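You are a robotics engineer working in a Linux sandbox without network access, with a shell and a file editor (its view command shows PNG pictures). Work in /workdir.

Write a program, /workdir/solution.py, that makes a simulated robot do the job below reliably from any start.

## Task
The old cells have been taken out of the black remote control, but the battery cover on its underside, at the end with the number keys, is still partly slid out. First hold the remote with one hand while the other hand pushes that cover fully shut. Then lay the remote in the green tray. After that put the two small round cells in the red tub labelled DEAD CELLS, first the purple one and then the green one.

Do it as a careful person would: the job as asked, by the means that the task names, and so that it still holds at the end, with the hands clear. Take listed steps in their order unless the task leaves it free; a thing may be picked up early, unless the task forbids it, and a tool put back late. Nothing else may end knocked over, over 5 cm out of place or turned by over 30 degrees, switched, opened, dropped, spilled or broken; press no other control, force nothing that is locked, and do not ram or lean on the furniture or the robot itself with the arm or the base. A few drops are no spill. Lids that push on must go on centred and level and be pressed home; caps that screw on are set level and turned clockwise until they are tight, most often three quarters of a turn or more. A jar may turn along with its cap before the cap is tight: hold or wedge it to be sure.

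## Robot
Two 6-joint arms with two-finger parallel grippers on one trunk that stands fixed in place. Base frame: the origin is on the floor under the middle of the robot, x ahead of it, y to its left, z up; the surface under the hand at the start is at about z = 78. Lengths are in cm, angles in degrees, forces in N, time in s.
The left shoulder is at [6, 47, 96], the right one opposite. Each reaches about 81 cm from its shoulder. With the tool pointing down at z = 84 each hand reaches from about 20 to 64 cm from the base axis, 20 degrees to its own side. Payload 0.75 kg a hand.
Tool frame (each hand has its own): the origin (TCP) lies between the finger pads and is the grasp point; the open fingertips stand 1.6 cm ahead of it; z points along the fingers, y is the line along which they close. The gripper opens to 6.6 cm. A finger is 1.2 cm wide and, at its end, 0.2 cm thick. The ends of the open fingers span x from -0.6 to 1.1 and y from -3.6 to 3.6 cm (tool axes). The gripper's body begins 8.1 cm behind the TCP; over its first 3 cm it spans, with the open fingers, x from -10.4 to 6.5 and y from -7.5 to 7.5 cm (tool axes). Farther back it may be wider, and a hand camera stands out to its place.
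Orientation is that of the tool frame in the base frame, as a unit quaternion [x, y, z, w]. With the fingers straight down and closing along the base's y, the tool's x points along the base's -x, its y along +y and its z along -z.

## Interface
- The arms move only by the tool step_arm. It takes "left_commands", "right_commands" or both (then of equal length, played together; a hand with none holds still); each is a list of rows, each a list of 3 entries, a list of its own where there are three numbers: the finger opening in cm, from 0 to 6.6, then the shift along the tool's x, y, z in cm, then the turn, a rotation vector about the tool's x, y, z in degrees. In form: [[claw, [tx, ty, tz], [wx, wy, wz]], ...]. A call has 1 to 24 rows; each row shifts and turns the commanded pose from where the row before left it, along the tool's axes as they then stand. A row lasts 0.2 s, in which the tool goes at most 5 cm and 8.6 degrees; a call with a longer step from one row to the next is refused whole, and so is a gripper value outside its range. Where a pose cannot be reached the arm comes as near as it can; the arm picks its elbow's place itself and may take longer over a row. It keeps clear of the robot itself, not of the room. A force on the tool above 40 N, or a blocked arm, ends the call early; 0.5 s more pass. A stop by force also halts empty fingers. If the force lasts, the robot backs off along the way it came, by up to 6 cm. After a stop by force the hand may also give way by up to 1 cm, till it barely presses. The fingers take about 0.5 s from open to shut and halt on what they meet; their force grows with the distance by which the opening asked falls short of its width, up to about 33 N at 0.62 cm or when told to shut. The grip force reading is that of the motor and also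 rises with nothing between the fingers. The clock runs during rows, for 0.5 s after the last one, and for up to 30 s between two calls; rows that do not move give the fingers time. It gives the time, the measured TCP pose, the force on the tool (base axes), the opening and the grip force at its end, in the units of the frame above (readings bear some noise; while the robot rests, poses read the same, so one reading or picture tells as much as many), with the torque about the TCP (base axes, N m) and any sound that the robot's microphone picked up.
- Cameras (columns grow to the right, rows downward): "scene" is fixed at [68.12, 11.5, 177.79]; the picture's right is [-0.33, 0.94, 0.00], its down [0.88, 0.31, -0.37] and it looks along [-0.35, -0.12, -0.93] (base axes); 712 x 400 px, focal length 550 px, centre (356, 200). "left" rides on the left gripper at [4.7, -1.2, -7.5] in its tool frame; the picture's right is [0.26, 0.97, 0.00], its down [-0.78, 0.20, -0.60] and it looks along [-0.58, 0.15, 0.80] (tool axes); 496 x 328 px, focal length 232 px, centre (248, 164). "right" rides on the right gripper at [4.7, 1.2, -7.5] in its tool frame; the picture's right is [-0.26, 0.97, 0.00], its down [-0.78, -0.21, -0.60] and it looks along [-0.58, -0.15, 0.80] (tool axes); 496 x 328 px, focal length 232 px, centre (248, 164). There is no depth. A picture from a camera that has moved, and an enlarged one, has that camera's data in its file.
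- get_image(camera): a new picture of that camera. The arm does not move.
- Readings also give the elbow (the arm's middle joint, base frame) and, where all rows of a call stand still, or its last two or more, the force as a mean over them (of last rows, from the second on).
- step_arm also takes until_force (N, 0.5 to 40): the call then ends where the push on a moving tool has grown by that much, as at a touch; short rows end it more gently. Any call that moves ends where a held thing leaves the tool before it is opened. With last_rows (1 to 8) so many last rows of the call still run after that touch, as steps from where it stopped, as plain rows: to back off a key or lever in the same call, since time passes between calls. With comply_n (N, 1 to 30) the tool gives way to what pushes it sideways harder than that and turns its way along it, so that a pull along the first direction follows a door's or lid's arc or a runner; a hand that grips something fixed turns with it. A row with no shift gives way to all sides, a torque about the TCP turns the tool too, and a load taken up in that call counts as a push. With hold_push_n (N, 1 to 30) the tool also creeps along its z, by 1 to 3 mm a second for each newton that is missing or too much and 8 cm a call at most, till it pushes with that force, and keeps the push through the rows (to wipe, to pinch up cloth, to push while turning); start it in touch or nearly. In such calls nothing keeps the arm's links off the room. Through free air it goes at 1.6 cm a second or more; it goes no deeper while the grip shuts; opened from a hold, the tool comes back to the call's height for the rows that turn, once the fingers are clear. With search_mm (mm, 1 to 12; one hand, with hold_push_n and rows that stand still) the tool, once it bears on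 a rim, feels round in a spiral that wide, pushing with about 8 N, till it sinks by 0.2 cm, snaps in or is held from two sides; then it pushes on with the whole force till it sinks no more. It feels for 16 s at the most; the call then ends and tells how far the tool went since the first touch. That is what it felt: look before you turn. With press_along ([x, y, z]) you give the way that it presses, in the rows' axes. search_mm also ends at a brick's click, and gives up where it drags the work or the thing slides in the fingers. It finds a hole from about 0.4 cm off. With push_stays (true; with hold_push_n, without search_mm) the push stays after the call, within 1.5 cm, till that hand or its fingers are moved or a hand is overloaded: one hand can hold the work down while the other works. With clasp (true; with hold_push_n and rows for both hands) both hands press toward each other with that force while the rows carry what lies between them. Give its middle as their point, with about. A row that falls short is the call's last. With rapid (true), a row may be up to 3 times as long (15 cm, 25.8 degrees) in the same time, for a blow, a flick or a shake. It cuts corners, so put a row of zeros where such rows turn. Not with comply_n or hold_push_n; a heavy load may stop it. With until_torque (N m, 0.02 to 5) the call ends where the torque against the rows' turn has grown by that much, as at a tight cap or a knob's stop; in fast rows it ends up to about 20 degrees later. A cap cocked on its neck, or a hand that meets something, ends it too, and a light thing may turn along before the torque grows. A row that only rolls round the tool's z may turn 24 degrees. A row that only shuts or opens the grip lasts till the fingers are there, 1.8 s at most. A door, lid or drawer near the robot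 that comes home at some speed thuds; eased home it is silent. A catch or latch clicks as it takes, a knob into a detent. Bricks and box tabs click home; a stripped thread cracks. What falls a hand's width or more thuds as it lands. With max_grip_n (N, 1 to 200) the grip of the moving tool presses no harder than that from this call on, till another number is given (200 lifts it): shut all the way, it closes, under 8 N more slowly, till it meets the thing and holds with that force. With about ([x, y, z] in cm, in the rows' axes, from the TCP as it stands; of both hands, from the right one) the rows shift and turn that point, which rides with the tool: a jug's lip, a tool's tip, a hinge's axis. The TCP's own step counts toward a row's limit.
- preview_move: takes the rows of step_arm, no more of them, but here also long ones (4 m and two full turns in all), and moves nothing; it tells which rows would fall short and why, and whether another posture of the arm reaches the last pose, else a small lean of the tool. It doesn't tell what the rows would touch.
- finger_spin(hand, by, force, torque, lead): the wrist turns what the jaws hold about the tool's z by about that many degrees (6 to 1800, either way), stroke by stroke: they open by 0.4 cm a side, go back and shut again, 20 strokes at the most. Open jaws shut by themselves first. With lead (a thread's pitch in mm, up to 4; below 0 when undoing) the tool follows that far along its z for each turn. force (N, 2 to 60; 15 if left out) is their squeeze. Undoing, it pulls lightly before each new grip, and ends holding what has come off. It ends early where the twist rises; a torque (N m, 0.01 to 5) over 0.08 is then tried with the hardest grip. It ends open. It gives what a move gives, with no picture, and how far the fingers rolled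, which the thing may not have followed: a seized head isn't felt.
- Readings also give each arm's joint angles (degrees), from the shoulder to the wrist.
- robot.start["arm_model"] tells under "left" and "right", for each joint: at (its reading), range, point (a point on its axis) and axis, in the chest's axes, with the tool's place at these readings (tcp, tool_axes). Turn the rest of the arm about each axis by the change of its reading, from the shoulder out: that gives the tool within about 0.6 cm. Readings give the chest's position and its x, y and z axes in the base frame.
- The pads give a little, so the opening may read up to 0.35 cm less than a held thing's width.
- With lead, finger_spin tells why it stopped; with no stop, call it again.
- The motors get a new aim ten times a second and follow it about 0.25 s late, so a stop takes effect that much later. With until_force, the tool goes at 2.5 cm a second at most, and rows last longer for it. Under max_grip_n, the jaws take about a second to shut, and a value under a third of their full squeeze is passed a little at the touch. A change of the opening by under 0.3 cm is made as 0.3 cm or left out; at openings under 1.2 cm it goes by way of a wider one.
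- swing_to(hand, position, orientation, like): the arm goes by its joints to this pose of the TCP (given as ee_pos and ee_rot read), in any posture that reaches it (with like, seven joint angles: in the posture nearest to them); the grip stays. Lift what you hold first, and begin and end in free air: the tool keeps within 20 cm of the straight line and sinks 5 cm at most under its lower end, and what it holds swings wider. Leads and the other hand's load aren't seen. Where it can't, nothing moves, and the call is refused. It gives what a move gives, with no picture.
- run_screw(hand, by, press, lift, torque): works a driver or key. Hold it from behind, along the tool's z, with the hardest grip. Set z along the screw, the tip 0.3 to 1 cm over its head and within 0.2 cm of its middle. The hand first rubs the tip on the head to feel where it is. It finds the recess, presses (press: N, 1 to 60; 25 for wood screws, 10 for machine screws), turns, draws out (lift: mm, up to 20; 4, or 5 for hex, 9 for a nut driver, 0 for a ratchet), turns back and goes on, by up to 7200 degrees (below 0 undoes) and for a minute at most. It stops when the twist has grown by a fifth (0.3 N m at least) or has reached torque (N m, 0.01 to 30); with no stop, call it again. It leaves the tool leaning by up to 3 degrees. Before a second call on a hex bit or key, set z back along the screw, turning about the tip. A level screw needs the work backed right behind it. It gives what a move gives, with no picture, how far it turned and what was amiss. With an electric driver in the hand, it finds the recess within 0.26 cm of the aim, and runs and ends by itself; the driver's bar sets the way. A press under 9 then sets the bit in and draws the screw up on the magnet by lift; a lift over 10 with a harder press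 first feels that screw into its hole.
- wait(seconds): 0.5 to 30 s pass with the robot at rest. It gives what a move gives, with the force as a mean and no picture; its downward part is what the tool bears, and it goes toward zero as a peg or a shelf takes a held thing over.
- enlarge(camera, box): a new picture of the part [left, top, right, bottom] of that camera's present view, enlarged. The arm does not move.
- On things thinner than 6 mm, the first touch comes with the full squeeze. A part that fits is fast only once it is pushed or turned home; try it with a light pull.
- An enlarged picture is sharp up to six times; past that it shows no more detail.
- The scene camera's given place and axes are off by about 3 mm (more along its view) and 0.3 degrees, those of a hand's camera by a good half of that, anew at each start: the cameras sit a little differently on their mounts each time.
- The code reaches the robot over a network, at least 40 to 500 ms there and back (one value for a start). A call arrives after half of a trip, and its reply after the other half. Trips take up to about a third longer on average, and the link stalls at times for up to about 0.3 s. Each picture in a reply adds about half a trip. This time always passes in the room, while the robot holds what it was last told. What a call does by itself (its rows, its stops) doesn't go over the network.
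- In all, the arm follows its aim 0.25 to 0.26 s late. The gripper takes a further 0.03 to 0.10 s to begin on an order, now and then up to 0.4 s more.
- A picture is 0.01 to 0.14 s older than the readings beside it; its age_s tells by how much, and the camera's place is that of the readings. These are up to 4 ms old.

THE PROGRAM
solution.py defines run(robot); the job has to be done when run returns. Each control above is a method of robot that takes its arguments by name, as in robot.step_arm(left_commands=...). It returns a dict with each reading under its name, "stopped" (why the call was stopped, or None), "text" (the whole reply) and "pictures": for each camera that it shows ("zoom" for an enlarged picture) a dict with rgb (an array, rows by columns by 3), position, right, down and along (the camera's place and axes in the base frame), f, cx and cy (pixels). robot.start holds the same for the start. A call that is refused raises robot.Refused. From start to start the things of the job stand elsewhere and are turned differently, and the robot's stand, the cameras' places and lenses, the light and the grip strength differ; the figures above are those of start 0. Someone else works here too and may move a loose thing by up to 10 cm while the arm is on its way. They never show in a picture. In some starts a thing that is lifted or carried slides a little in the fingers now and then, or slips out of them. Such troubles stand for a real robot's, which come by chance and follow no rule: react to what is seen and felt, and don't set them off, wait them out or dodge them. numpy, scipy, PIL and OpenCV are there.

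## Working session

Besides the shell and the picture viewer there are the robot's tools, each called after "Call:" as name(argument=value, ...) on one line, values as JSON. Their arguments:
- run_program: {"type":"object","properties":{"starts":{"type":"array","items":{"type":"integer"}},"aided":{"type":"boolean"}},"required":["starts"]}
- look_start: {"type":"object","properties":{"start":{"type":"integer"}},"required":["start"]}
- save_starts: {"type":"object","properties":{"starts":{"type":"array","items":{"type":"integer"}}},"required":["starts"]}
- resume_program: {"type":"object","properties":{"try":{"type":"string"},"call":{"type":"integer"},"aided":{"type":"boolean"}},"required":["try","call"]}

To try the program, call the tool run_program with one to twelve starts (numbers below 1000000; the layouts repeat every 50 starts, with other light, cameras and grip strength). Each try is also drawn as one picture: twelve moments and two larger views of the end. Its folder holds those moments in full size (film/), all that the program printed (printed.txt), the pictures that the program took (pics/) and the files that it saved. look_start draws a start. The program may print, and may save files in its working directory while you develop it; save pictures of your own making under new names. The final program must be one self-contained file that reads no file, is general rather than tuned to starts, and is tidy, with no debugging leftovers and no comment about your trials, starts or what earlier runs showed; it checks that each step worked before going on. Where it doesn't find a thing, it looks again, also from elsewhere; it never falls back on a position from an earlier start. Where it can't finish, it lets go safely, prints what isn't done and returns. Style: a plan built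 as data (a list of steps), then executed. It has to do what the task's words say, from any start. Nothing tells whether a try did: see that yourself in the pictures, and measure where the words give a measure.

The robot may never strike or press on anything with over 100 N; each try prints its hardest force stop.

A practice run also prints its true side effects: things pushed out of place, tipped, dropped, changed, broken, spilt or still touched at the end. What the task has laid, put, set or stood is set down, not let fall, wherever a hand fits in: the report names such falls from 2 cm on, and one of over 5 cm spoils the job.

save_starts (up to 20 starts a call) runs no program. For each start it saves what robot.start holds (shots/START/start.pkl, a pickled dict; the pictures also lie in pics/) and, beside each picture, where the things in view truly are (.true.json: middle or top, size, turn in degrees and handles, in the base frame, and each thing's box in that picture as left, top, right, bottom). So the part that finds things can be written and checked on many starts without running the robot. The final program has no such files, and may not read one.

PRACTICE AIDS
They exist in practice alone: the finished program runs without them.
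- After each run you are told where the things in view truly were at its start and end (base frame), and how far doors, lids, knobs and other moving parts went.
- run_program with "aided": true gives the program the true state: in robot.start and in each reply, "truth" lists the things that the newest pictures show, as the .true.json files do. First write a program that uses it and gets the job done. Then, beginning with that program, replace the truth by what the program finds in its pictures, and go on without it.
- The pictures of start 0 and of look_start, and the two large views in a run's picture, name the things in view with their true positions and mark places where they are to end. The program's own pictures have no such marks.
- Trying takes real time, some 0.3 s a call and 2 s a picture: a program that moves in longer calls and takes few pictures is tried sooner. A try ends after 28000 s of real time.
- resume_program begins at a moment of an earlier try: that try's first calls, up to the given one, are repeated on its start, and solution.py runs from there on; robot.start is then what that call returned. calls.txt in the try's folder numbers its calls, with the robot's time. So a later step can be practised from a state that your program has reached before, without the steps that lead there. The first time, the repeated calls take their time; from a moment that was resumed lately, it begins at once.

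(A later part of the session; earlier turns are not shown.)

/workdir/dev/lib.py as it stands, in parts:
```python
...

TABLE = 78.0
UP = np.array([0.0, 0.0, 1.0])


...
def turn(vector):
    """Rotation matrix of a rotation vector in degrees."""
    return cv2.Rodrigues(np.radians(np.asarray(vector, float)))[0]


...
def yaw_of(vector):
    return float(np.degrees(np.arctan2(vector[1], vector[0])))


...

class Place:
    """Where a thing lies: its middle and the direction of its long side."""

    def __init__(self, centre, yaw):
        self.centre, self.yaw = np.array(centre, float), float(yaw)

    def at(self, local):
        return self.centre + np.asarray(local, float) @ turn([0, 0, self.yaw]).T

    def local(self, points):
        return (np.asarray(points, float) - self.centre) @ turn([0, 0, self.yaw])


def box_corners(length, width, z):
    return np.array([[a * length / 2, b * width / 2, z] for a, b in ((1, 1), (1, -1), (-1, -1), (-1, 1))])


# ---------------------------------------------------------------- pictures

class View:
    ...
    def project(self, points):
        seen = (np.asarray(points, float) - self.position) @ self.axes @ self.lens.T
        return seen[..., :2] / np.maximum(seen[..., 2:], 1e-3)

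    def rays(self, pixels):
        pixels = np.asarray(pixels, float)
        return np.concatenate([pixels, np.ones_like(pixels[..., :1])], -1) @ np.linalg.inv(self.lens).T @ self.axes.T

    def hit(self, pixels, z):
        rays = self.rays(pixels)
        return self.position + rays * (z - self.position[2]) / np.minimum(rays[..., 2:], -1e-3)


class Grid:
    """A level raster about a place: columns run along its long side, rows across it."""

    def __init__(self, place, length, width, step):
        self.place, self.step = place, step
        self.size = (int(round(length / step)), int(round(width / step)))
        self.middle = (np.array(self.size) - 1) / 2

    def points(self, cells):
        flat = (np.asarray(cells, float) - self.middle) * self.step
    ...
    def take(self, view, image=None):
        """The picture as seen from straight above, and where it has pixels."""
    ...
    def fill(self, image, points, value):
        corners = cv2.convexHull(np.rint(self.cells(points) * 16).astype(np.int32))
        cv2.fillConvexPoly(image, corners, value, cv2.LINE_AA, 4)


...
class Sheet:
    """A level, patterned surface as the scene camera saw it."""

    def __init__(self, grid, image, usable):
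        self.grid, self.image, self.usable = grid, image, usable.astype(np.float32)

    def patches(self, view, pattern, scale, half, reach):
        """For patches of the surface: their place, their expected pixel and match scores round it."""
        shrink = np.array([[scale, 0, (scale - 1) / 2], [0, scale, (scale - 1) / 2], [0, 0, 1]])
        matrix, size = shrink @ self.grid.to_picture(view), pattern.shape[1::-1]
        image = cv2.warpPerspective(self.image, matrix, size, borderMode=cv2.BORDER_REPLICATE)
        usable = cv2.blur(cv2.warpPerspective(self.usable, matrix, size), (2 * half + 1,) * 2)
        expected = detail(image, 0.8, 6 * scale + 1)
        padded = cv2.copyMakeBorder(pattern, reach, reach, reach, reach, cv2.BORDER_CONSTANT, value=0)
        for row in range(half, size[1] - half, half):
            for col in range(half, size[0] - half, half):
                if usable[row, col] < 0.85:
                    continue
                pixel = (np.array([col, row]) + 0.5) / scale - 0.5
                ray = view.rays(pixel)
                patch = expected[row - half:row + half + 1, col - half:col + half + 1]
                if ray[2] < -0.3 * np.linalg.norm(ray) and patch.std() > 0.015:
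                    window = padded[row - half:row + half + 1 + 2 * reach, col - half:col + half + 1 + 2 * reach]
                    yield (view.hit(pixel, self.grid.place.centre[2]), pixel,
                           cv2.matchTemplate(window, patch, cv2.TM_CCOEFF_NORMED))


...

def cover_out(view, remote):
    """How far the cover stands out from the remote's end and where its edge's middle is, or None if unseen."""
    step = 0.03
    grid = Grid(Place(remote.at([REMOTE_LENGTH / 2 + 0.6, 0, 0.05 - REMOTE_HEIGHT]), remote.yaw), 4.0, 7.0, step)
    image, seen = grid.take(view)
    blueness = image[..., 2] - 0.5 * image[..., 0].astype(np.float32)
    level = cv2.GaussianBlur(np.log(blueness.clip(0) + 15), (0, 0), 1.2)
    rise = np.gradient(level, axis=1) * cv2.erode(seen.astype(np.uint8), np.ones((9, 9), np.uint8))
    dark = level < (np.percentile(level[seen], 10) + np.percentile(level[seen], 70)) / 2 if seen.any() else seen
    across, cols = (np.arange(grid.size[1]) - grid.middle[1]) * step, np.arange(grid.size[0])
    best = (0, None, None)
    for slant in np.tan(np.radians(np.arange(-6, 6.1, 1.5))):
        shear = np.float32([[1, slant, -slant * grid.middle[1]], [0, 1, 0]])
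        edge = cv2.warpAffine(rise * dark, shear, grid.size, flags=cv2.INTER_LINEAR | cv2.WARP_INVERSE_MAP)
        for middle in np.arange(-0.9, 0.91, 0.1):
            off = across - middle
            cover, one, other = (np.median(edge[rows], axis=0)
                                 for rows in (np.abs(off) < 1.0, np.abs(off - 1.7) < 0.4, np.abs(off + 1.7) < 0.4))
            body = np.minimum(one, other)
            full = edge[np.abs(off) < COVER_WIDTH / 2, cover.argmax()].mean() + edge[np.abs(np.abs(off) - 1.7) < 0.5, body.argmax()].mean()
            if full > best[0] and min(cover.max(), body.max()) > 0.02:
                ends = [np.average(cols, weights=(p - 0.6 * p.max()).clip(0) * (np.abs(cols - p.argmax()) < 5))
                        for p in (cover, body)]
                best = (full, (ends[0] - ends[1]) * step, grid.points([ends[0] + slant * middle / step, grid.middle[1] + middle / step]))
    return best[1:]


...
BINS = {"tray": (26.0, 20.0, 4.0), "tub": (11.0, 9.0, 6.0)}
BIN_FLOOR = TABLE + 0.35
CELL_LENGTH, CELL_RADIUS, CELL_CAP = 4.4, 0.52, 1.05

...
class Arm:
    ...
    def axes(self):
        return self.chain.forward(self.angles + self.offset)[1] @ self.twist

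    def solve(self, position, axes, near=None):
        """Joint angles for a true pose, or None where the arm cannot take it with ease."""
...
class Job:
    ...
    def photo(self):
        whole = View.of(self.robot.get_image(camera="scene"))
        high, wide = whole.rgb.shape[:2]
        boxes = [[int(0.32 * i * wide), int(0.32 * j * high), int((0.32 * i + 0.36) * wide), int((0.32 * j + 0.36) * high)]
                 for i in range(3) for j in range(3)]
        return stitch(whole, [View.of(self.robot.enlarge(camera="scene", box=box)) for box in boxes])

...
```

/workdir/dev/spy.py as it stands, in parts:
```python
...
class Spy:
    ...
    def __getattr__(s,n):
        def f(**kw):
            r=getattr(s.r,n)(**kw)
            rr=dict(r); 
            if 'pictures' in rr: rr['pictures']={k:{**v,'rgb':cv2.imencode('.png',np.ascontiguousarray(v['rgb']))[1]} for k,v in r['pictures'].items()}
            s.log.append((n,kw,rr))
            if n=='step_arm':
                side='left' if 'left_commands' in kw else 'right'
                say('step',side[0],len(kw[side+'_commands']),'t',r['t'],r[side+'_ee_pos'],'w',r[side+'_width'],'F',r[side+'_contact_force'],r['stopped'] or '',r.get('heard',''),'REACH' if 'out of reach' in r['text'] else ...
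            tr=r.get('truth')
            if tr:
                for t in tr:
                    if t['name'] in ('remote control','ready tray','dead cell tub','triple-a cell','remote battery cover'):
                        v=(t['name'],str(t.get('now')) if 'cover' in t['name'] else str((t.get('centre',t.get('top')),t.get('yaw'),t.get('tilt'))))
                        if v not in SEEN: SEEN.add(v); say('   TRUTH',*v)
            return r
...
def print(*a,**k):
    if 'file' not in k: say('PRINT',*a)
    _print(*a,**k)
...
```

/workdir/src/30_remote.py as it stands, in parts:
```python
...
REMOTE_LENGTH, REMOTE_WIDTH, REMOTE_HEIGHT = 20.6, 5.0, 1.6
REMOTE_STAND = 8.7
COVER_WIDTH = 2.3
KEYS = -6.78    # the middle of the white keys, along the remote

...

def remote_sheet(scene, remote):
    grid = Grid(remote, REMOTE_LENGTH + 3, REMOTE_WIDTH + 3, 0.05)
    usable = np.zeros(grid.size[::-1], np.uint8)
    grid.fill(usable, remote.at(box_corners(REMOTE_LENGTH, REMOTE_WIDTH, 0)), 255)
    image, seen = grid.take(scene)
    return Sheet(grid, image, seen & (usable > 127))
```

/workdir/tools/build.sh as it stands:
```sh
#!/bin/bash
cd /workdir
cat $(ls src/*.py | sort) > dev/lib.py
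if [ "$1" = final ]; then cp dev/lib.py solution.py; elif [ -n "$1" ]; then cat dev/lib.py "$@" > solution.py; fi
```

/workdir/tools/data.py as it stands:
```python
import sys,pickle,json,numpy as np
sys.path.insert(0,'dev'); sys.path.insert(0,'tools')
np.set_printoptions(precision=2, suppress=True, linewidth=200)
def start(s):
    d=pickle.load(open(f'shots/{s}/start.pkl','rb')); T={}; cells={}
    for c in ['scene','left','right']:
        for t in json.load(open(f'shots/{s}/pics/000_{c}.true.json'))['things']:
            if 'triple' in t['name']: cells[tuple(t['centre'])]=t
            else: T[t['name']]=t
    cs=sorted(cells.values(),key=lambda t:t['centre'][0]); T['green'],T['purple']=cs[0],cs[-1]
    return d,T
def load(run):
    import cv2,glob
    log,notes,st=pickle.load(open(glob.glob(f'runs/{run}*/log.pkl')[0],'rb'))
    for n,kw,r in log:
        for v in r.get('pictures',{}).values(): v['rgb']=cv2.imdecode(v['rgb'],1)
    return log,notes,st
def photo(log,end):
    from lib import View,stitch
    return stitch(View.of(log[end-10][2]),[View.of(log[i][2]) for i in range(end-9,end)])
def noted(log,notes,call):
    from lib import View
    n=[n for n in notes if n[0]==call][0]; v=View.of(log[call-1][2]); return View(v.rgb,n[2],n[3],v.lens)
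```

View /workdir/view/a.png

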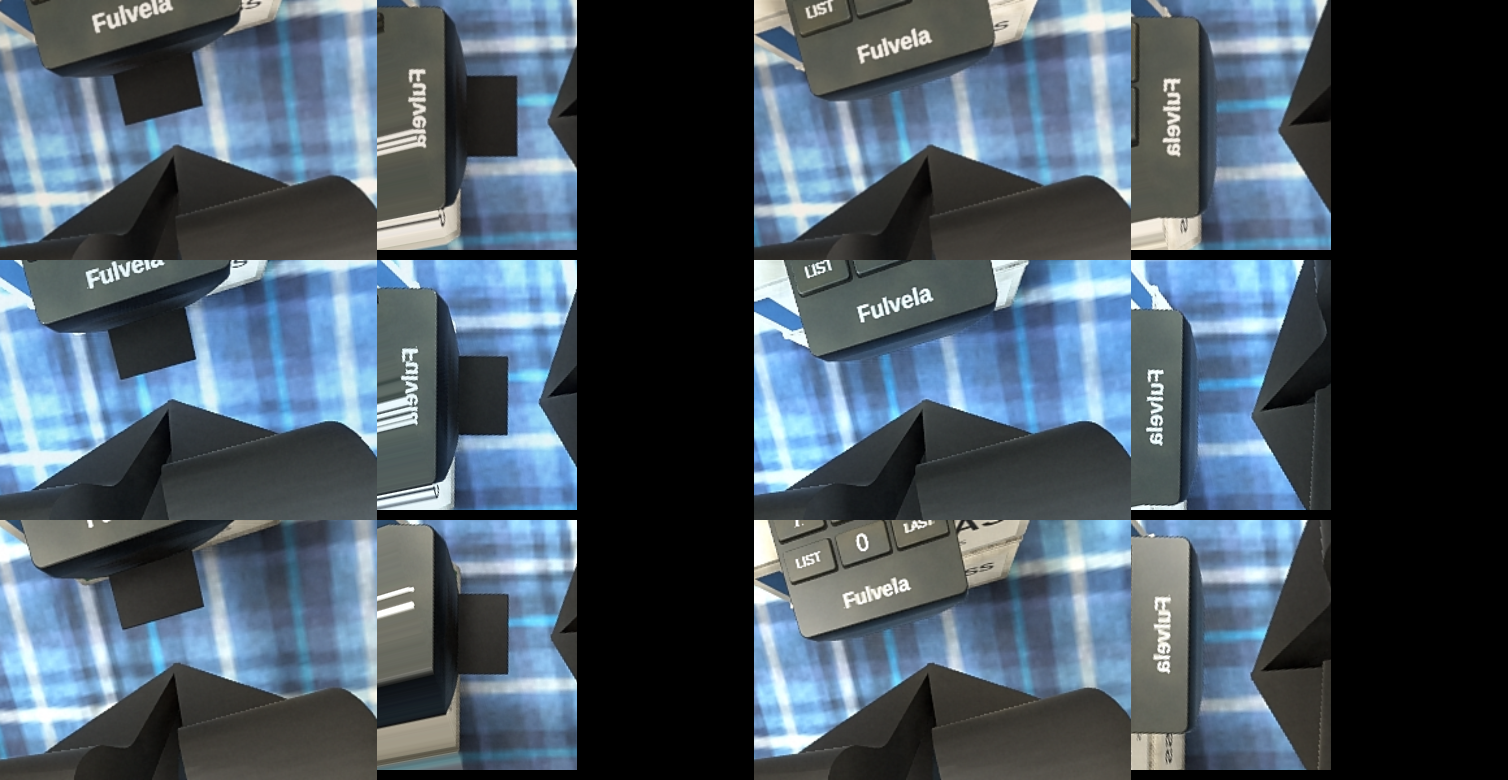

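```bash
cd /workdir; python - <<'E'
s=open('src/10_base.py').read()
a=s.index('class Place'); b=s.index('def box_corners')
s=s[:a]+'''class Place:
    """Where a thing lies: its middle, the direction of its long side and, if it is not level, its lean."""

    def __init__(self, centre, yaw, lean=np.eye(3)):
        self.centre, self.yaw, self.axes = np.array(centre, float), float(yaw), turn([0, 0, yaw]) @ lean

    @classmethod
    def of(cls, centre, axes):
        yaw = yaw_of(axes[:, 0])
        return cls(centre, yaw, turn([0, 0, -yaw]) @ axes)

    def at(self, local):
        return self.centre + np.asarray(local, float) @ self.axes.T

    def local(self, points):
        return (np.asarray(points, float) - self.centre) @ self.axes


'''+s[b:]
open('src/10_base.py','w').write(s)

s=open('src/30_remote.py').read()
a=s.index('def remote_sheet'); b=s.index('def cover_out')
s=s[:a]+'''def features(view):
    points, looks = cv2.SIFT_create(contrastThreshold=0.02).detectAndCompute(cv2.cvtColor(view.rgb, cv2.COLOR_RGB2GRAY), None)
    return np.array([point.pt for point in points]).reshape(-1, 2), looks


class Likeness:
    """The remote's top as it was first seen, to find it again however it lies."""

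    def __init__(self, view, remote):
        self.grid = Grid(remote, REMOTE_LENGTH + 3, REMOTE_WIDTH + 3, 0.05)
        self.image, self.top = self.grid.take(view)[0], np.zeros(self.grid.size[::-1], np.uint8)
        self.grid.fill(self.top, remote.at(box_corners(REMOTE_LENGTH, REMOTE_WIDTH, 0)), 255)
        pixels, looks = features(view)
        points = remote.local(view.hit(pixels, remote.centre[2]))
        on_top = (np.abs(points[:, :2]) < [REMOTE_LENGTH / 2 - 0.2, REMOTE_WIDTH / 2 - 0.2]).all(1)
        self.points, self.looks = points[on_top] * [1, 1, 0], looks[on_top]

    def sheet(self, remote):
        return Sheet(Grid(remote, REMOTE_LENGTH + 3, REMOTE_WIDTH + 3, self.grid.step), self.image, self.top > 127)

    def find(self, view):
        pixels, looks = features(view)
        pairs = cv2.BFMatcher().knnMatch(self.looks, looks, k=2) if len(pixels) > 20 else []
        pairs = np.array([[best.queryIdx, best.trainIdx] for best, second in pairs if best.distance < 0.85 * second.distance])
        if len(pairs) < 12:
            return None
        points, pixels = self.points[pairs[:, 0]], pixels[pairs[:, 1]]
        agreed = cv2.findHomography(points[:, :2], pixels, cv2.RANSAC, 1.5, maxIters=5000)[1].ravel() > 0
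        if len(np.unique(pairs[agreed, 1])) < 12:
            return None
        points, pixels, poses = points[agreed], pixels[agreed], []
        for rotation, shift in zip(*cv2.solvePnPGeneric(points, pixels, view.lens, None, flags=cv2.SOLVEPNP_IPPE)[1:3]):
            rotation, shift = cv2.solvePnPRefineLM(points, pixels, view.lens, None, rotation, shift)
            place = Place.of(view.position + view.axes @ shift.ravel(), view.axes @ cv2.Rodrigues(rotation)[0])
            poses.append((np.linalg.norm(view.project(place.at(points)) - pixels, axis=1).mean(), place))
        miss, place = min(poses, key=lambda pose: pose[0], default=(np.inf, None))
        if miss > 1.5 or not -2 < place.centre[2] - TABLE < 25:
            return None
        self.raw = place, agreed.sum(), [round(p[0], 2) for p in poses], len(self.points)
        rest = min(REMOTE_RESTS, key=lambda z: abs(z - place.centre[2]))
        if abs(rest - place.centre[2]) < 1.2 and abs(place.axes[2, 0]) < 0.06 and abs(place.axes[2, 1]) < 0.15:
            return Place(view.hit(view.project(place.centre), rest), place.yaw)
        return place


'''+s[b:]
s=s.replace("REMOTE_STAND = 8.7\n","REMOTE_STAND = 8.7\nREMOTE_RESTS = np.array([TABLE + REMOTE_STAND, BIN_FLOOR, TABLE]) + REMOTE_HEIGHT\n")
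s=s.replace("image[..., 2] - 0.5 * image[..., 0]","image[..., 2] - 0.8 * image[..., 0]")
open('src/30_remote.py','w').write(s)
s=open('src/40_things.py').read(); s=s.replace("BIN_FLOOR = TABLE + 0.35\n",""); open('src/40_things.py','w').write(s)
s=open('src/10_base.py').read(); s=s.replace("TABLE = 78.0\n","TABLE = 78.0\nBIN_FLOOR = TABLE + 0.35\n"); open('src/10_base.py','w').write(s)
s=open('src/20_view.py').read()
s=s.replace('''                pixel = (np.array([col, row]) + 0.5) / scale - 0.5
                ray = view.rays(pixel)
''','''                pixel, cell = (np.array([col, row]) + 0.5) / scale - 0.5, np.linalg.solve(matrix, [col, row, 1])
                ray = view.rays(pixel) @ self.grid.place.axes
''').replace('''                    yield (view.hit(pixel, self.grid.place.centre[2]), pixel,
                           cv2.matchTemplate(window, patch, cv2.TM_CCOEFF_NORMED))''','''                    yield self.grid.points(cell[:2] / cell[2]), pixel, cv2.matchTemplate(window, patch, cv2.TM_CCOEFF_NORMED)''')
s=s.replace("A level, patterned surface","A flat, patterned surface").replace("A level raster about a place","A raster about a place")
open('src/20_view.py','w').write(s)
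E
tools/build.sh; cat > /tmp/j.py <<'E'
import sys,re,time; sys.path.insert(0,'tools')
from data import *
from lib import *
for run in ['008_start0','009_start1','010_start8','010_start14','010_start17','010_start5','010_start37']:
    log,notes,st=load(run); txt=open(f'runs/{run}/log.txt').read()
    m=re.search(r'find_remote -> \(\S+ P\(\[\s*(\S+)\s+(\S+)\s+\S+\s*\] ([-\d.]+)',txt); rem=Place([float(m[1]),float(m[2]),88.3],float(m[3]))
    lk=Likeness(photo(log,12),rem); e=int(re.findall(r'\[(\d+)\] find_remote',txt)[2]); t=time.time()
    p=lk.find(photo(log,e)); T={t['name']:t for t in log[e-10][2]['truth']}['remote control']; T0={t['name']:t for t in log[2][2]['truth']}['remote control']
    print(run,'%.1fs'%(time.time()-t),None if p is None else (p.centre-T['centre']-rem.centre+T0['centre'],round(p.yaw+90-T['yaw'],1),'raw',lk.raw[0].centre-p.centre,np.degrees(lk.raw[0].axes[2,:2]),lk.raw[1:]))
    print('    cover',[np.round(cover_out(noted(log,notes,int(c)),rem)[0],2) for c in re.findall(r'\[(\d+)\] cover_out',txt)], 'hand',[(None if q is None else (q.centre-rem.centre,lk.raw[1])) for q in [lk.find(noted(log,notes,n[0])) for n in notes[:2]]])
E
python /tmp/j.py
```

```text
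Traceback (most recent call last):
  File "<stdin>", line 25, in <module>
ValueError: substring not found
Traceback (most recent call last):
  File "/tmp/j.py", line 7, in <module>
    lk=Likeness(photo(log,12),rem); e=int(re.findall(r'\[(\d+)\] find_remote',txt)[2]); t=time.time()
       ^^^^^^^^
NameError: name 'Likeness' is not defined
```

```bash
cd /workdir && ls src tools dev runs && wc -l src/* && cat src/10_base.py src/20_view.py
```

```text
dev:
e1.py
e2.py
e3.py
e4.py
kin.py
lib.py
lib0.py
reg.py
spy.py

runs:
003_start0
004_start14
004_start2
004_start25
005_start4
006_start4
007_start0
008_start0
009_start0
009_start1
010_start14
010_start17
010_start37
010_start5
010_start8

src:
10_base.py
20_view.py
30_remote.py
40_things.py
50_arm.py
60_job.py
70_plan.py

tools:
build.sh
data.py
mont.py
summ.py
t_reg.py
t_remote.py
t_things.py
   61 src/10_base.py
  185 src/20_view.py
   68 src/30_remote.py
  117 src/40_things.py
  185 src/50_arm.py
  358 src/60_job.py
   36 src/70_plan.py
 1010 total
import cv2
import numpy as np
from scipy.optimize import least_squares
from scipy.spatial.transform import Rotation

TABLE = 78.0
UP = np.array([0.0, 0.0, 1.0])


class Trouble(Exception):
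    """A step did not work as planned."""


# ---------------------------------------------------------------- geometry

def turn(vector):
    """Rotation matrix of a rotation vector in degrees."""
    return cv2.Rodrigues(np.radians(np.asarray(vector, float)))[0]


def turn_vector(matrix):
    return np.degrees(Rotation.from_matrix(matrix).as_rotvec())


def heading(yaw):
    return np.array([np.cos(np.radians(yaw)), np.sin(np.radians(yaw)), 0.0])


def yaw_of(vector):
    return float(np.degrees(np.arctan2(vector[1], vector[0])))


def wrap(angle, period=360.0):
    return (angle + period / 2) % period - period / 2


def tool_axes(yaw, pitch=0.0, roll=0.0):
    """Fingers down with the camera's side facing away from yaw, then leant toward yaw and sideways."""
    return turn([0, 0, yaw]) @ turn([roll, 0, 0]) @ turn([0, -pitch, 0]) @ np.diag([-1.0, 1.0, -1.0])


class Place:
    """Where a thing lies: its middle, the direction of its long side and, if it is not level, its lean."""

    def __init__(self, centre, yaw, lean=np.eye(3)):
        self.centre, self.yaw, self.axes = np.array(centre, float), float(yaw), turn([0, 0, yaw]) @ lean

    @classmethod
    def of(cls, centre, axes):
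        yaw = yaw_of(axes[:, 0])
        return cls(centre, yaw, turn([0, 0, -yaw]) @ axes)

    def at(self, local):
        return self.centre + np.asarray(local, float) @ self.axes.T

    def local(self, points):
        return (np.asarray(points, float) - self.centre) @ self.axes


def box_corners(length, width, z):
    return np.array([[a * length / 2, b * width / 2, z] for a, b in ((1, 1), (1, -1), (-1, -1), (-1, 1))])


# ---------------------------------------------------------------- pictures

class View:
    """A picture with its pinhole camera."""

    def __init__(self, rgb, position, axes, lens):
        self.rgb, self.position, self.axes, self.lens = rgb, position, axes, lens

    @classmethod
    def of(cls, reply):
        picture = next(iter(reply["pictures"].values()))
        axes = np.array([picture["right"], picture["down"], picture["along"]], float).T
        lens = np.array([[picture["f"], 0, picture["cx"] - 0.5], [0, picture["f"], picture["cy"] - 0.5], [0, 0, 1]])
        return cls(np.ascontiguousarray(picture["rgb"], np.uint8), np.array(picture["position"], float),
                   Rotation.from_matrix(axes).as_matrix(), lens)

    def moved(self, pivot, fix):
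        """The same picture with the camera shifted by fix[:3] and turned about pivot by fix[3:]."""
        twist = turn(fix[3:])
        return View(self.rgb, pivot + fix[:3] + twist @ (self.position - pivot), twist @ self.axes, self.lens)

    def project(self, points):
        seen = (np.asarray(points, float) - self.position) @ self.axes @ self.lens.T
        return seen[..., :2] / np.maximum(seen[..., 2:], 1e-3)

    def rays(self, pixels):
        pixels = np.asarray(pixels, float)
        return np.concatenate([pixels, np.ones_like(pixels[..., :1])], -1) @ np.linalg.inv(self.lens).T @ self.axes.T

    def hit(self, pixels, z):
        rays = self.rays(pixels)
        return self.position + rays * (z - self.position[2]) / np.minimum(rays[..., 2:], -1e-3)


class Grid:
    """A level raster about a place: columns run along its long side, rows across it."""

    def __init__(self, place, length, width, step):
        self.place, self.step = place, step
        self.size = (int(round(length / step)), int(round(width / step)))
        self.middle = (np.array(self.size) - 1) / 2

    def points(self, cells):
        flat = (np.asarray(cells, float) - self.middle) * self.step
        return self.place.at(np.concatenate([flat, np.zeros_like(flat[..., :1])], -1))

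    def cells(self, points):
        return self.place.local(points)[..., :2] / self.step + self.middle

    def to_picture(self, view):
        origin, along, across = self.points([[0, 0], [1, 0], [0, 1]])
        return view.lens @ view.axes.T @ np.column_stack([along - origin, across - origin, origin - view.position])

    def take(self, view, image=None):
        """The picture as seen from straight above, and where it has pixels."""
        image = view.rgb if image is None else image
        matrix, flags = self.to_picture(view), cv2.INTER_LINEAR | cv2.WARP_INVERSE_MAP
        flat = cv2.warpPerspective(image, matrix, self.size, flags=flags, borderMode=cv2.BORDER_REPLICATE)
        seen = cv2.warpPerspective(np.full(image.shape[:2], 255, np.uint8), matrix, self.size, flags=flags) > 250
        row, col = np.ogrid[:self.size[1], :self.size[0]]
        return flat, seen & (matrix[2, 0] * col + matrix[2, 1] * row + matrix[2, 2] > 0)

    def fill(self, image, points, value):
        corners = cv2.convexHull(np.rint(self.cells(points) * 16).astype(np.int32))
        cv2.fillConvexPoly(image, corners, value, cv2.LINE_AA, 4)


def stitch(whole, parts, scale=2.5):
    """One sharp picture out of a whole view and enlarged parts of it."""
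    lens = np.array([[scale, 0, (scale - 1) / 2], [0, scale, (scale - 1) / 2], [0, 0, 1]]) @ whole.lens
    base = cv2.resize(whole.rgb, None, fx=scale, fy=scale, interpolation=cv2.INTER_CUBIC).astype(np.float32)
    total, weight = base * 0.01, np.full(base.shape[:2], 0.01, np.float32)
    for part in parts:
        matrix, size = (lens @ np.linalg.inv(part.lens))[:2], base.shape[1::-1]
        inner = np.zeros(part.rgb.shape[:2], np.uint8)
        inner[2:-2, 2:-2] = 1
        share = cv2.warpAffine(cv2.distanceTransform(inner, cv2.DIST_L1, 3).clip(0, 20), matrix, size)
        image = cv2.warpAffine(part.rgb, matrix, size, flags=cv2.INTER_CUBIC).astype(np.float32)
        gain = np.float32(base[share > 0].mean(0) / image[share > 0].mean(0))
        total += image * gain * share[..., None]
        weight += share
    return View((total / weight[..., None]).clip(0, 255).astype(np.uint8), whole.position, whole.axes, lens)


def detail(image, fine, coarse):
    """The pattern in a picture, free of its brightness and colour cast."""
    level = np.log(image.astype(np.float32) + 20)
    return cv2.GaussianBlur(level, (0, 0), fine) - cv2.GaussianBlur(level, (0, 0), coarse)


def peak(scores):
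    """Offset of the best score from the middle, that score, and a matrix for how sharply it is fixed."""
    row, col = np.unravel_index(scores.argmax(), scores.shape)
    if not (0 < row < scores.shape[0] - 1 and 0 < col < scores.shape[1] - 1):
        return None
    n = scores[row - 1:row + 2, col - 1:col + 2].astype(float)
    slope = np.array([n[1, 2] - n[1, 0], n[2, 1] - n[0, 1]]) / 2
    mixed = (n[2, 2] + n[0, 0] - n[0, 2] - n[2, 0]) / 4
    bend, ways = np.linalg.eigh(-np.array([[n[1, 2] + n[1, 0] - 2 * n[1, 1], mixed],
                                           [mixed, n[2, 1] + n[0, 1] - 2 * n[1, 1]]]))
    bend = bend.clip(1e-3, None)
    offset = np.array([col, row]) + (ways @ (ways.T @ slope / bend)).clip(-1, 1) - (np.array(scores.shape[::-1]) - 1) / 2
    return offset, n[1, 1], (ways * np.sqrt((bend / 0.05).clip(0, 1))).T


# ---------------------------------------------------------------- where a hand truly is

class Sheet:
    """A level, patterned surface as the scene camera saw it."""

    def __init__(self, grid, image, usable):
        self.grid, self.image, self.usable = grid, image, usable.astype(np.float32)

    def patches(self, view, pattern, scale, half, reach):
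        """For patches of the surface: their place, their expected pixel and match scores round it."""
        shrink = np.array([[scale, 0, (scale - 1) / 2], [0, scale, (scale - 1) / 2], [0, 0, 1]])
        matrix, size = shrink @ self.grid.to_picture(view), pattern.shape[1::-1]
        image = cv2.warpPerspective(self.image, matrix, size, borderMode=cv2.BORDER_REPLICATE)
        usable = cv2.blur(cv2.warpPerspective(self.usable, matrix, size), (2 * half + 1,) * 2)
        expected = detail(image, 0.8, 6 * scale + 1)
        padded = cv2.copyMakeBorder(pattern, reach, reach, reach, reach, cv2.BORDER_CONSTANT, value=0)
        for row in range(half, size[1] - half, half):
            for col in range(half, size[0] - half, half):
                if usable[row, col] < 0.85:
                    continue
                pixel = (np.array([col, row]) + 0.5) / scale - 0.5
                ray = view.rays(pixel)
                patch = expected[row - half:row + half + 1, col - half:col + half + 1]
                if ray[2] < -0.3 * np.linalg.norm(ray) and patch.std() > 0.015:
                    window = padded[row - half:row + half + 1 + 2 * reach, col - half:col + half + 1 + 2 * reach]
                    yield (view.hit(pixel, self.grid.place.centre[2]), pixel,
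                           cv2.matchTemplate(window, patch, cv2.TM_CCOEFF_NORMED))


def cloth_sheet(scene):
    grid = Grid(Place([52, 0, TABLE], 0), 76, 130, 0.1)
    image, seen = grid.take(scene)
    smooth = cv2.blur(image, (15, 15)).astype(np.float32)
    return Sheet(grid, image, seen & (smooth[..., 2] > 1.15 * smooth[..., 0] + 5))


def register(view, pivot, sheets, guess):
    """The fix that brings a hand's picture onto the sheets, and how many patches of each sheet agree with it."""
    small = cv2.resize(view.rgb, None, fx=0.5, fy=0.5, interpolation=cv2.INTER_AREA)
    pattern = {0.5: detail(small, 0.8, 4), 1: detail(view.rgb, 0.8, 7)}

    def polish(fix, scale, half, reach):
        found = []
        for index, sheet in enumerate(sheets):
            for point, pixel, scores in sheet.patches(view.moved(pivot, fix), pattern[scale], scale, half, reach):
                best = peak(scores)
                if best is not None and best[1] > 0.6:
                    found.append((index, point, pixel + best[0] / scale, best[2]))
        if len(found) < 6:
            return fix, np.zeros(len(sheets), int)
        index, points, pixels, weights = (np.array(column) for column in zip(*found))

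        def miss(trial):
            return np.einsum("nij,nj->ni", weights, view.moved(pivot, trial).project(points) - pixels)

        fix = least_squares(lambda trial: np.r_[miss(trial).ravel(), (trial - guess) / [1, 1, 1, 6, 6, 6]], fix,
                            loss="cauchy", f_scale=0.7 / scale, max_nfev=25).x
        return fix, np.bincount(index[np.linalg.norm(miss(fix), axis=1) < 1.2 / scale], minlength=len(sheets))

    reach, rough, origin = 26, view.moved(pivot, guess), pivot + guess[:3]
    patches = [patch for sheet in sheets for patch in sheet.patches(rough, pattern[0.5], 0.5, 11, reach)]
    if len(patches) < 6:
        return guess, np.zeros(len(sheets), int)
    steps = np.arange(-9.0, 9.5)
    turns = np.stack(np.meshgrid(steps, steps, steps), -1).reshape(-1, 3)
    twists = Rotation.from_rotvec(np.radians(turns)).as_matrix()
    votes = np.zeros(len(turns))
    for point, pixel, scores in patches:
        seen = ((point - origin) @ twists + origin - rough.position) @ rough.axes @ rough.lens.T
        col, row = (np.rint((seen[:, :2] / seen[:, 2:] - pixel) / 2).astype(int) + reach + 1).clip(0, 2 * reach + 2).T
        votes += np.pad(cv2.dilate(scores, np.ones((5, 5))), 1).clip(0.2, None)[row, col] ** 2
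    starts = [guess]
    for _ in range(3):
        best = votes.argmax()
        starts.append(np.r_[guess[:3], turn_vector(twists[best] @ turn(guess[3:]))])
        votes[np.abs(turns - turns[best]).max(1) < 3.5] = 0
    results = [polish(polish(start, 0.5, 11, 7)[0], 0.5, 11, 4) for start in starts]
    return polish(max(results, key=lambda result: result[1].sum())[0], 1, 18, 5)
```

```bash
cd /workdir && cat src/30_remote.py src/40_things.py
```

```text
# ---------------------------------------------------------------- finding the remote

REMOTE_LENGTH, REMOTE_WIDTH, REMOTE_HEIGHT = 20.6, 5.0, 1.6
REMOTE_STAND = 8.7
COVER_WIDTH = 2.3
KEYS = -6.78    # the middle of the white keys, along the remote


def remote_drawing(grid, place, camera):
    """The remote from above: a dark bar with twelve white keys and four coloured ones. A remote's place is the middle of its top,
    and its yaw points to the end with the cover."""
    image = np.full(grid.size[::-1], 150, np.uint8)
    top = place.at(box_corners(REMOTE_LENGTH, REMOTE_WIDTH, 0))
    depth = camera[2] - place.centre[2]
    foot = camera + (top - camera) * depth / (depth + 0.8 * REMOTE_HEIGHT)
    grid.fill(image, np.vstack([top, foot]), 50)
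    for along in KEYS + 0.95 * np.arange(-1.5, 2):
        for across in (-1.5, 0, 1.5):
            grid.fill(image, place.at(box_corners(0.68, 1.25, 0) + [along, across, 0]), 220)
    for across in (-1.72, -0.57, 0.57, 1.72):
        grid.fill(image, place.at(box_corners(0.42, 0.85, 0) + [-4.3, across, 0]), 200)
    grid.fill(image, place.at(box_corners(0.9, 0.9, 0) + [-1.95, 0, 0]), 140)
    return image


def match_remote(view, image, near, part, angles, reach, step, spread):
    """Matches (score, place) of a part of the drawing at each of these turns from near, best first."""
    (middle, length, width), edge, matches = part, int(round(2 / step)), []
    fine = max(0.8, 0.08 / step)
    for yaw in near.yaw + np.asarray(angles, float):
        place = Place(near.centre, yaw)
        window = Place(place.at([middle, 0, 0]), yaw)
        drawing = detail(remote_drawing(Grid(window, length + 4, width + 4, step), place, view.position), fine, spread / step)
        grid = Grid(window, length + 2 * reach, width + 2 * reach, step)
        scores = cv2.matchTemplate(detail(grid.take(view, image)[0], fine, spread / step),
                                   drawing[edge:-edge, edge:-edge], cv2.TM_CCOEFF_NORMED)
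        for _ in range(4 if reach > 10 else 1):
            found = peak(scores)
            if found is not None:
                matches.append((found[1], Place(place.centre + grid.points(grid.middle + found[0]) - window.centre, yaw)))
            cv2.circle(scores, cv2.minMaxLoc(scores)[3], int(6 / step), 0, -1)
    return sorted(matches, key=lambda match: -match[0])


def find_remote(view, z):
    """How well the remote is seen with its top at this height, and its place."""
    top, tried, best = view.rgb.max(2), [], (0, None)
    bright = cv2.addWeighted(top, 1, top - view.rgb.min(2), 1.5, 0)
    half, keys, whole = (-5, 12.5, 7.5), (KEYS, 5.6, 4.8), (0, REMOTE_LENGTH + 2, REMOTE_WIDTH + 2.5)
    for _, place in match_remote(view, cv2.GaussianBlur(bright, (0, 0), 1), Place([46, 10, z], 0), half, range(0, 360, 4), 38, 0.2, 2):
        if len(tried) == 10 or any(np.linalg.norm(place.centre - other) < 4 for other in tried):
            continue
        tried.append(place.centre)
        for angles, reach in ((np.arange(-6, 6.1, 1), 1.5), (np.arange(-0.8, 0.9, 0.2), 0.5)):
            score, place = (match_remote(view, bright, place, whole, angles, reach, 0.07, 0.6) or [(0, place)])[0]
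        score += (match_remote(view, bright, place, keys, [0], 0.5, 0.07, 0.6) or [(0, place)])[0][0]
        best = max(best, (score / 2, place), key=lambda match: match[0])
    return best


def remote_sheet(scene, remote):
    grid = Grid(remote, REMOTE_LENGTH + 3, REMOTE_WIDTH + 3, 0.05)
    usable = np.zeros(grid.size[::-1], np.uint8)
    grid.fill(usable, remote.at(box_corners(REMOTE_LENGTH, REMOTE_WIDTH, 0)), 255)
    image, seen = grid.take(scene)
    return Sheet(grid, image, seen & (usable > 127))


def cover_out(view, remote):
    """How far the cover stands out from the remote's end and where its edge's middle is, or None if unseen."""
    step = 0.03
    grid = Grid(Place(remote.at([REMOTE_LENGTH / 2 + 0.6, 0, 0.05 - REMOTE_HEIGHT]), remote.yaw), 4.0, 7.0, step)
    image, seen = grid.take(view)
    blueness = image[..., 2] - 0.5 * image[..., 0].astype(np.float32)
    level = cv2.GaussianBlur(np.log(blueness.clip(0) + 15), (0, 0), 1.2)
    rise = np.gradient(level, axis=1) * cv2.erode(seen.astype(np.uint8), np.ones((9, 9), np.uint8))
    dark = level < (np.percentile(level[seen], 10) + np.percentile(level[seen], 70)) / 2 if seen.any() else seen
    across, cols = (np.arange(grid.size[1]) - grid.middle[1]) * step, np.arange(grid.size[0])
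    best = (0, None, None)
    for slant in np.tan(np.radians(np.arange(-6, 6.1, 1.5))):
        shear = np.float32([[1, slant, -slant * grid.middle[1]], [0, 1, 0]])
        edge = cv2.warpAffine(rise * dark, shear, grid.size, flags=cv2.INTER_LINEAR | cv2.WARP_INVERSE_MAP)
        for middle in np.arange(-0.9, 0.91, 0.1):
            off = across - middle
            cover, one, other = (np.median(edge[rows], axis=0)
                                 for rows in (np.abs(off) < 1.0, np.abs(off - 1.7) < 0.4, np.abs(off + 1.7) < 0.4))
            body = np.minimum(one, other)
            full = edge[np.abs(off) < COVER_WIDTH / 2, cover.argmax()].mean() + edge[np.abs(np.abs(off) - 1.7) < 0.5, body.argmax()].mean()
            if full > best[0] and min(cover.max(), body.max()) > 0.02:
                ends = [np.average(cols, weights=(p - 0.6 * p.max()).clip(0) * (np.abs(cols - p.argmax()) < 5))
                        for p in (cover, body)]
                best = (full, (ends[0] - ends[1]) * step, grid.points([ends[0] + slant * middle / step, grid.middle[1] + middle / step]))
    return best[1:]


# ---------------------------------------------------------------- finding the tray, the tub and the cells

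# hue from, hue to, least saturation
COLOURS = {"cloth": (190, 245, 0.3), "tray": (85, 165, 0.18), "tub": (-6, 20, 0.4),
           "purple": (300, 352, 0.27), "green": (112, 172, 0.27)}
# length, width, height
BINS = {"tray": (26.0, 20.0, 4.0), "tub": (11.0, 9.0, 6.0)}
BIN_FLOOR = TABLE + 0.35
CELL_LENGTH, CELL_RADIUS, CELL_CAP = 4.4, 0.52, 1.05


def colour_mask(rgb, name):
    low, high, saturation = COLOURS[name]
    hsv = cv2.cvtColor(cv2.GaussianBlur(rgb.astype(np.float32) / 255, (0, 0), 0.7), cv2.COLOR_RGB2HSV)
    return ((hsv[..., 0] - low) % 360 < high - low) & (hsv[..., 1] > saturation) & (hsv[..., 2] > 0.12)


def bin_outline(name, place, camera):
    """The outline that a tray or tub shows to a camera, carried to the height of its rim."""
    length, width, height = BINS[name]
    rim = place.at(np.vstack([box_corners(length, width - 1, 0), box_corners(length - 1, width, 0)]))
    foot = rim - height * UP
    return np.vstack([rim, camera + (foot - camera) * (camera[2] - rim[0, 2]) / (camera[2] - foot[0, 2])])


def find_bin(views, name, near, reach):
    """The place of the rim of the tray or tub within reach of near, or None. Parts of it may be hidden."""
    length, width, height = BINS[name]
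    signs = [colour_mask(view.rgb, name).astype(np.float32) - colour_mask(view.rgb, "cloth") for view in views]
    place, score = Place([near[0], near[1], TABLE + height], 0), 0
    for angles, reach, step in ((np.arange(0, 180, 6), reach, 0.4), (np.arange(-90, 90, 6), 2.5, 0.2), (np.arange(-5, 5.1, 1), 1.2, 0.1)):
        found, margin = [], 2 * (1.0 + 0.8 * height)
        for yaw in place.yaw + angles:
            trial, total = Place(place.centre, yaw), 0
            small = Grid(trial, length + margin, width + margin, step)
            large = Grid(trial, length + margin + 2 * reach, width + margin + 2 * reach, step)
            for view, sign in zip(views, signs):
                inside = np.zeros(small.size[::-1], np.uint8)
                small.fill(inside, bin_outline(name, trial, view.position), 255)
                ring = cv2.dilate(inside, np.ones((2 * int(1.0 / step) + 1,) * 2, np.uint8))
                flat, seen = large.take(view, sign)
                total = total + cv2.matchTemplate(flat * seen, (2 * np.float32(inside) - ring) / 255, cv2.TM_CCORR)
            row, col = np.unravel_index(total.argmax(), total.shape)
            offset = np.array([col, row]) - (np.array(total.shape[::-1]) - 1) / 2
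            found.append((total.max() * step ** 2, Place(large.points(large.middle + offset), yaw)))
        score, place = max(found, key=lambda match: match[0])
    return place if score > 0.45 * length * width else None


def outline_shape(outline):
    """The middle, direction and size (length and width) of a level outline."""
    m = cv2.moments(np.float32(outline[:, :2] - outline[0, :2]))
    spread, ways = np.linalg.eigh(np.array([[m["mu20"], m["mu11"]], [m["mu11"], m["mu02"]]]) / m["m00"])
    return outline[0] + [m["m10"] / m["m00"], m["m01"] / m["m00"], 0], yaw_of(ways[:, 1]), np.sqrt(12 * spread[::-1])


def barrel_outline(cell, view):
    """The outline that a cell's coloured barrel shows to a camera, carried to the height of its axis."""
    axis, angles = heading(cell.yaw), np.radians(np.arange(-90, 91, 15))[:, None]
    side = np.cross(axis, view.position - cell.centre)
    side /= np.linalg.norm(side)
    arc = CELL_RADIUS * (np.cos(angles) * np.cross(side, axis) + np.sin(angles) * side)
    ends = cell.at([[0.15 - CELL_LENGTH / 2, 0, 0], [CELL_LENGTH / 2 - CELL_CAP, 0, 0]])
    return view.hit(view.project(np.vstack([ends[0] + arc, ends[1] + arc[::-1]])), cell.centre[2])


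def find_cells(view, colour, near, reach, floor=TABLE):
    """The places of cells of this colour within reach of near, likeliest first. Their yaw points to the pale cap."""
    grid = Grid(Place([near[0], near[1], floor + CELL_RADIUS], 0), 2 * reach, 2 * reach, 0.05)
    share, seen = grid.take(view, colour_mask(view.rgb, colour).astype(np.uint8) * 255)
    blobs = cv2.morphologyEx(((share > 127) & seen).astype(np.uint8), cv2.MORPH_CLOSE, np.ones((7, 7), np.uint8))
    blobs = cv2.morphologyEx(blobs, cv2.MORPH_OPEN, cv2.getStructuringElement(cv2.MORPH_ELLIPSE, (7, 7)))
    found = []
    for contour in cv2.findContours(blobs, cv2.RETR_EXTERNAL, cv2.CHAIN_APPROX_NONE)[0]:
        if not 1.2 < cv2.contourArea(contour) * grid.step ** 2 < 12:
            continue
        middle, direction, size = outline_shape(grid.points(contour[:, 0]))
        ends = [Grid(Place(middle + sign * heading(direction) * (size[0] / 2 + 0.5), direction), 0.6, 0.6, 0.1).take(view)[0]
                for sign in (1, -1)]
        paleness = [end[..., :2].min(2).mean() for end in ends]
        cell = Place(middle, direction if paleness[0] > paleness[1] else direction + 180)
        for _ in range(8):
            drawn = outline_shape(barrel_outline(cell, view))
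            cell = Place(cell.centre + middle - drawn[0], cell.yaw + 0.8 * wrap(direction - drawn[1], 180))
        misfit = np.abs(np.log(size / drawn[2])) / [0.3, 0.6]
        if misfit.max() < 1:
            found.append((misfit.sum(), cell))
    return [cell for _, cell in sorted(found, key=lambda match: match[0])]
```

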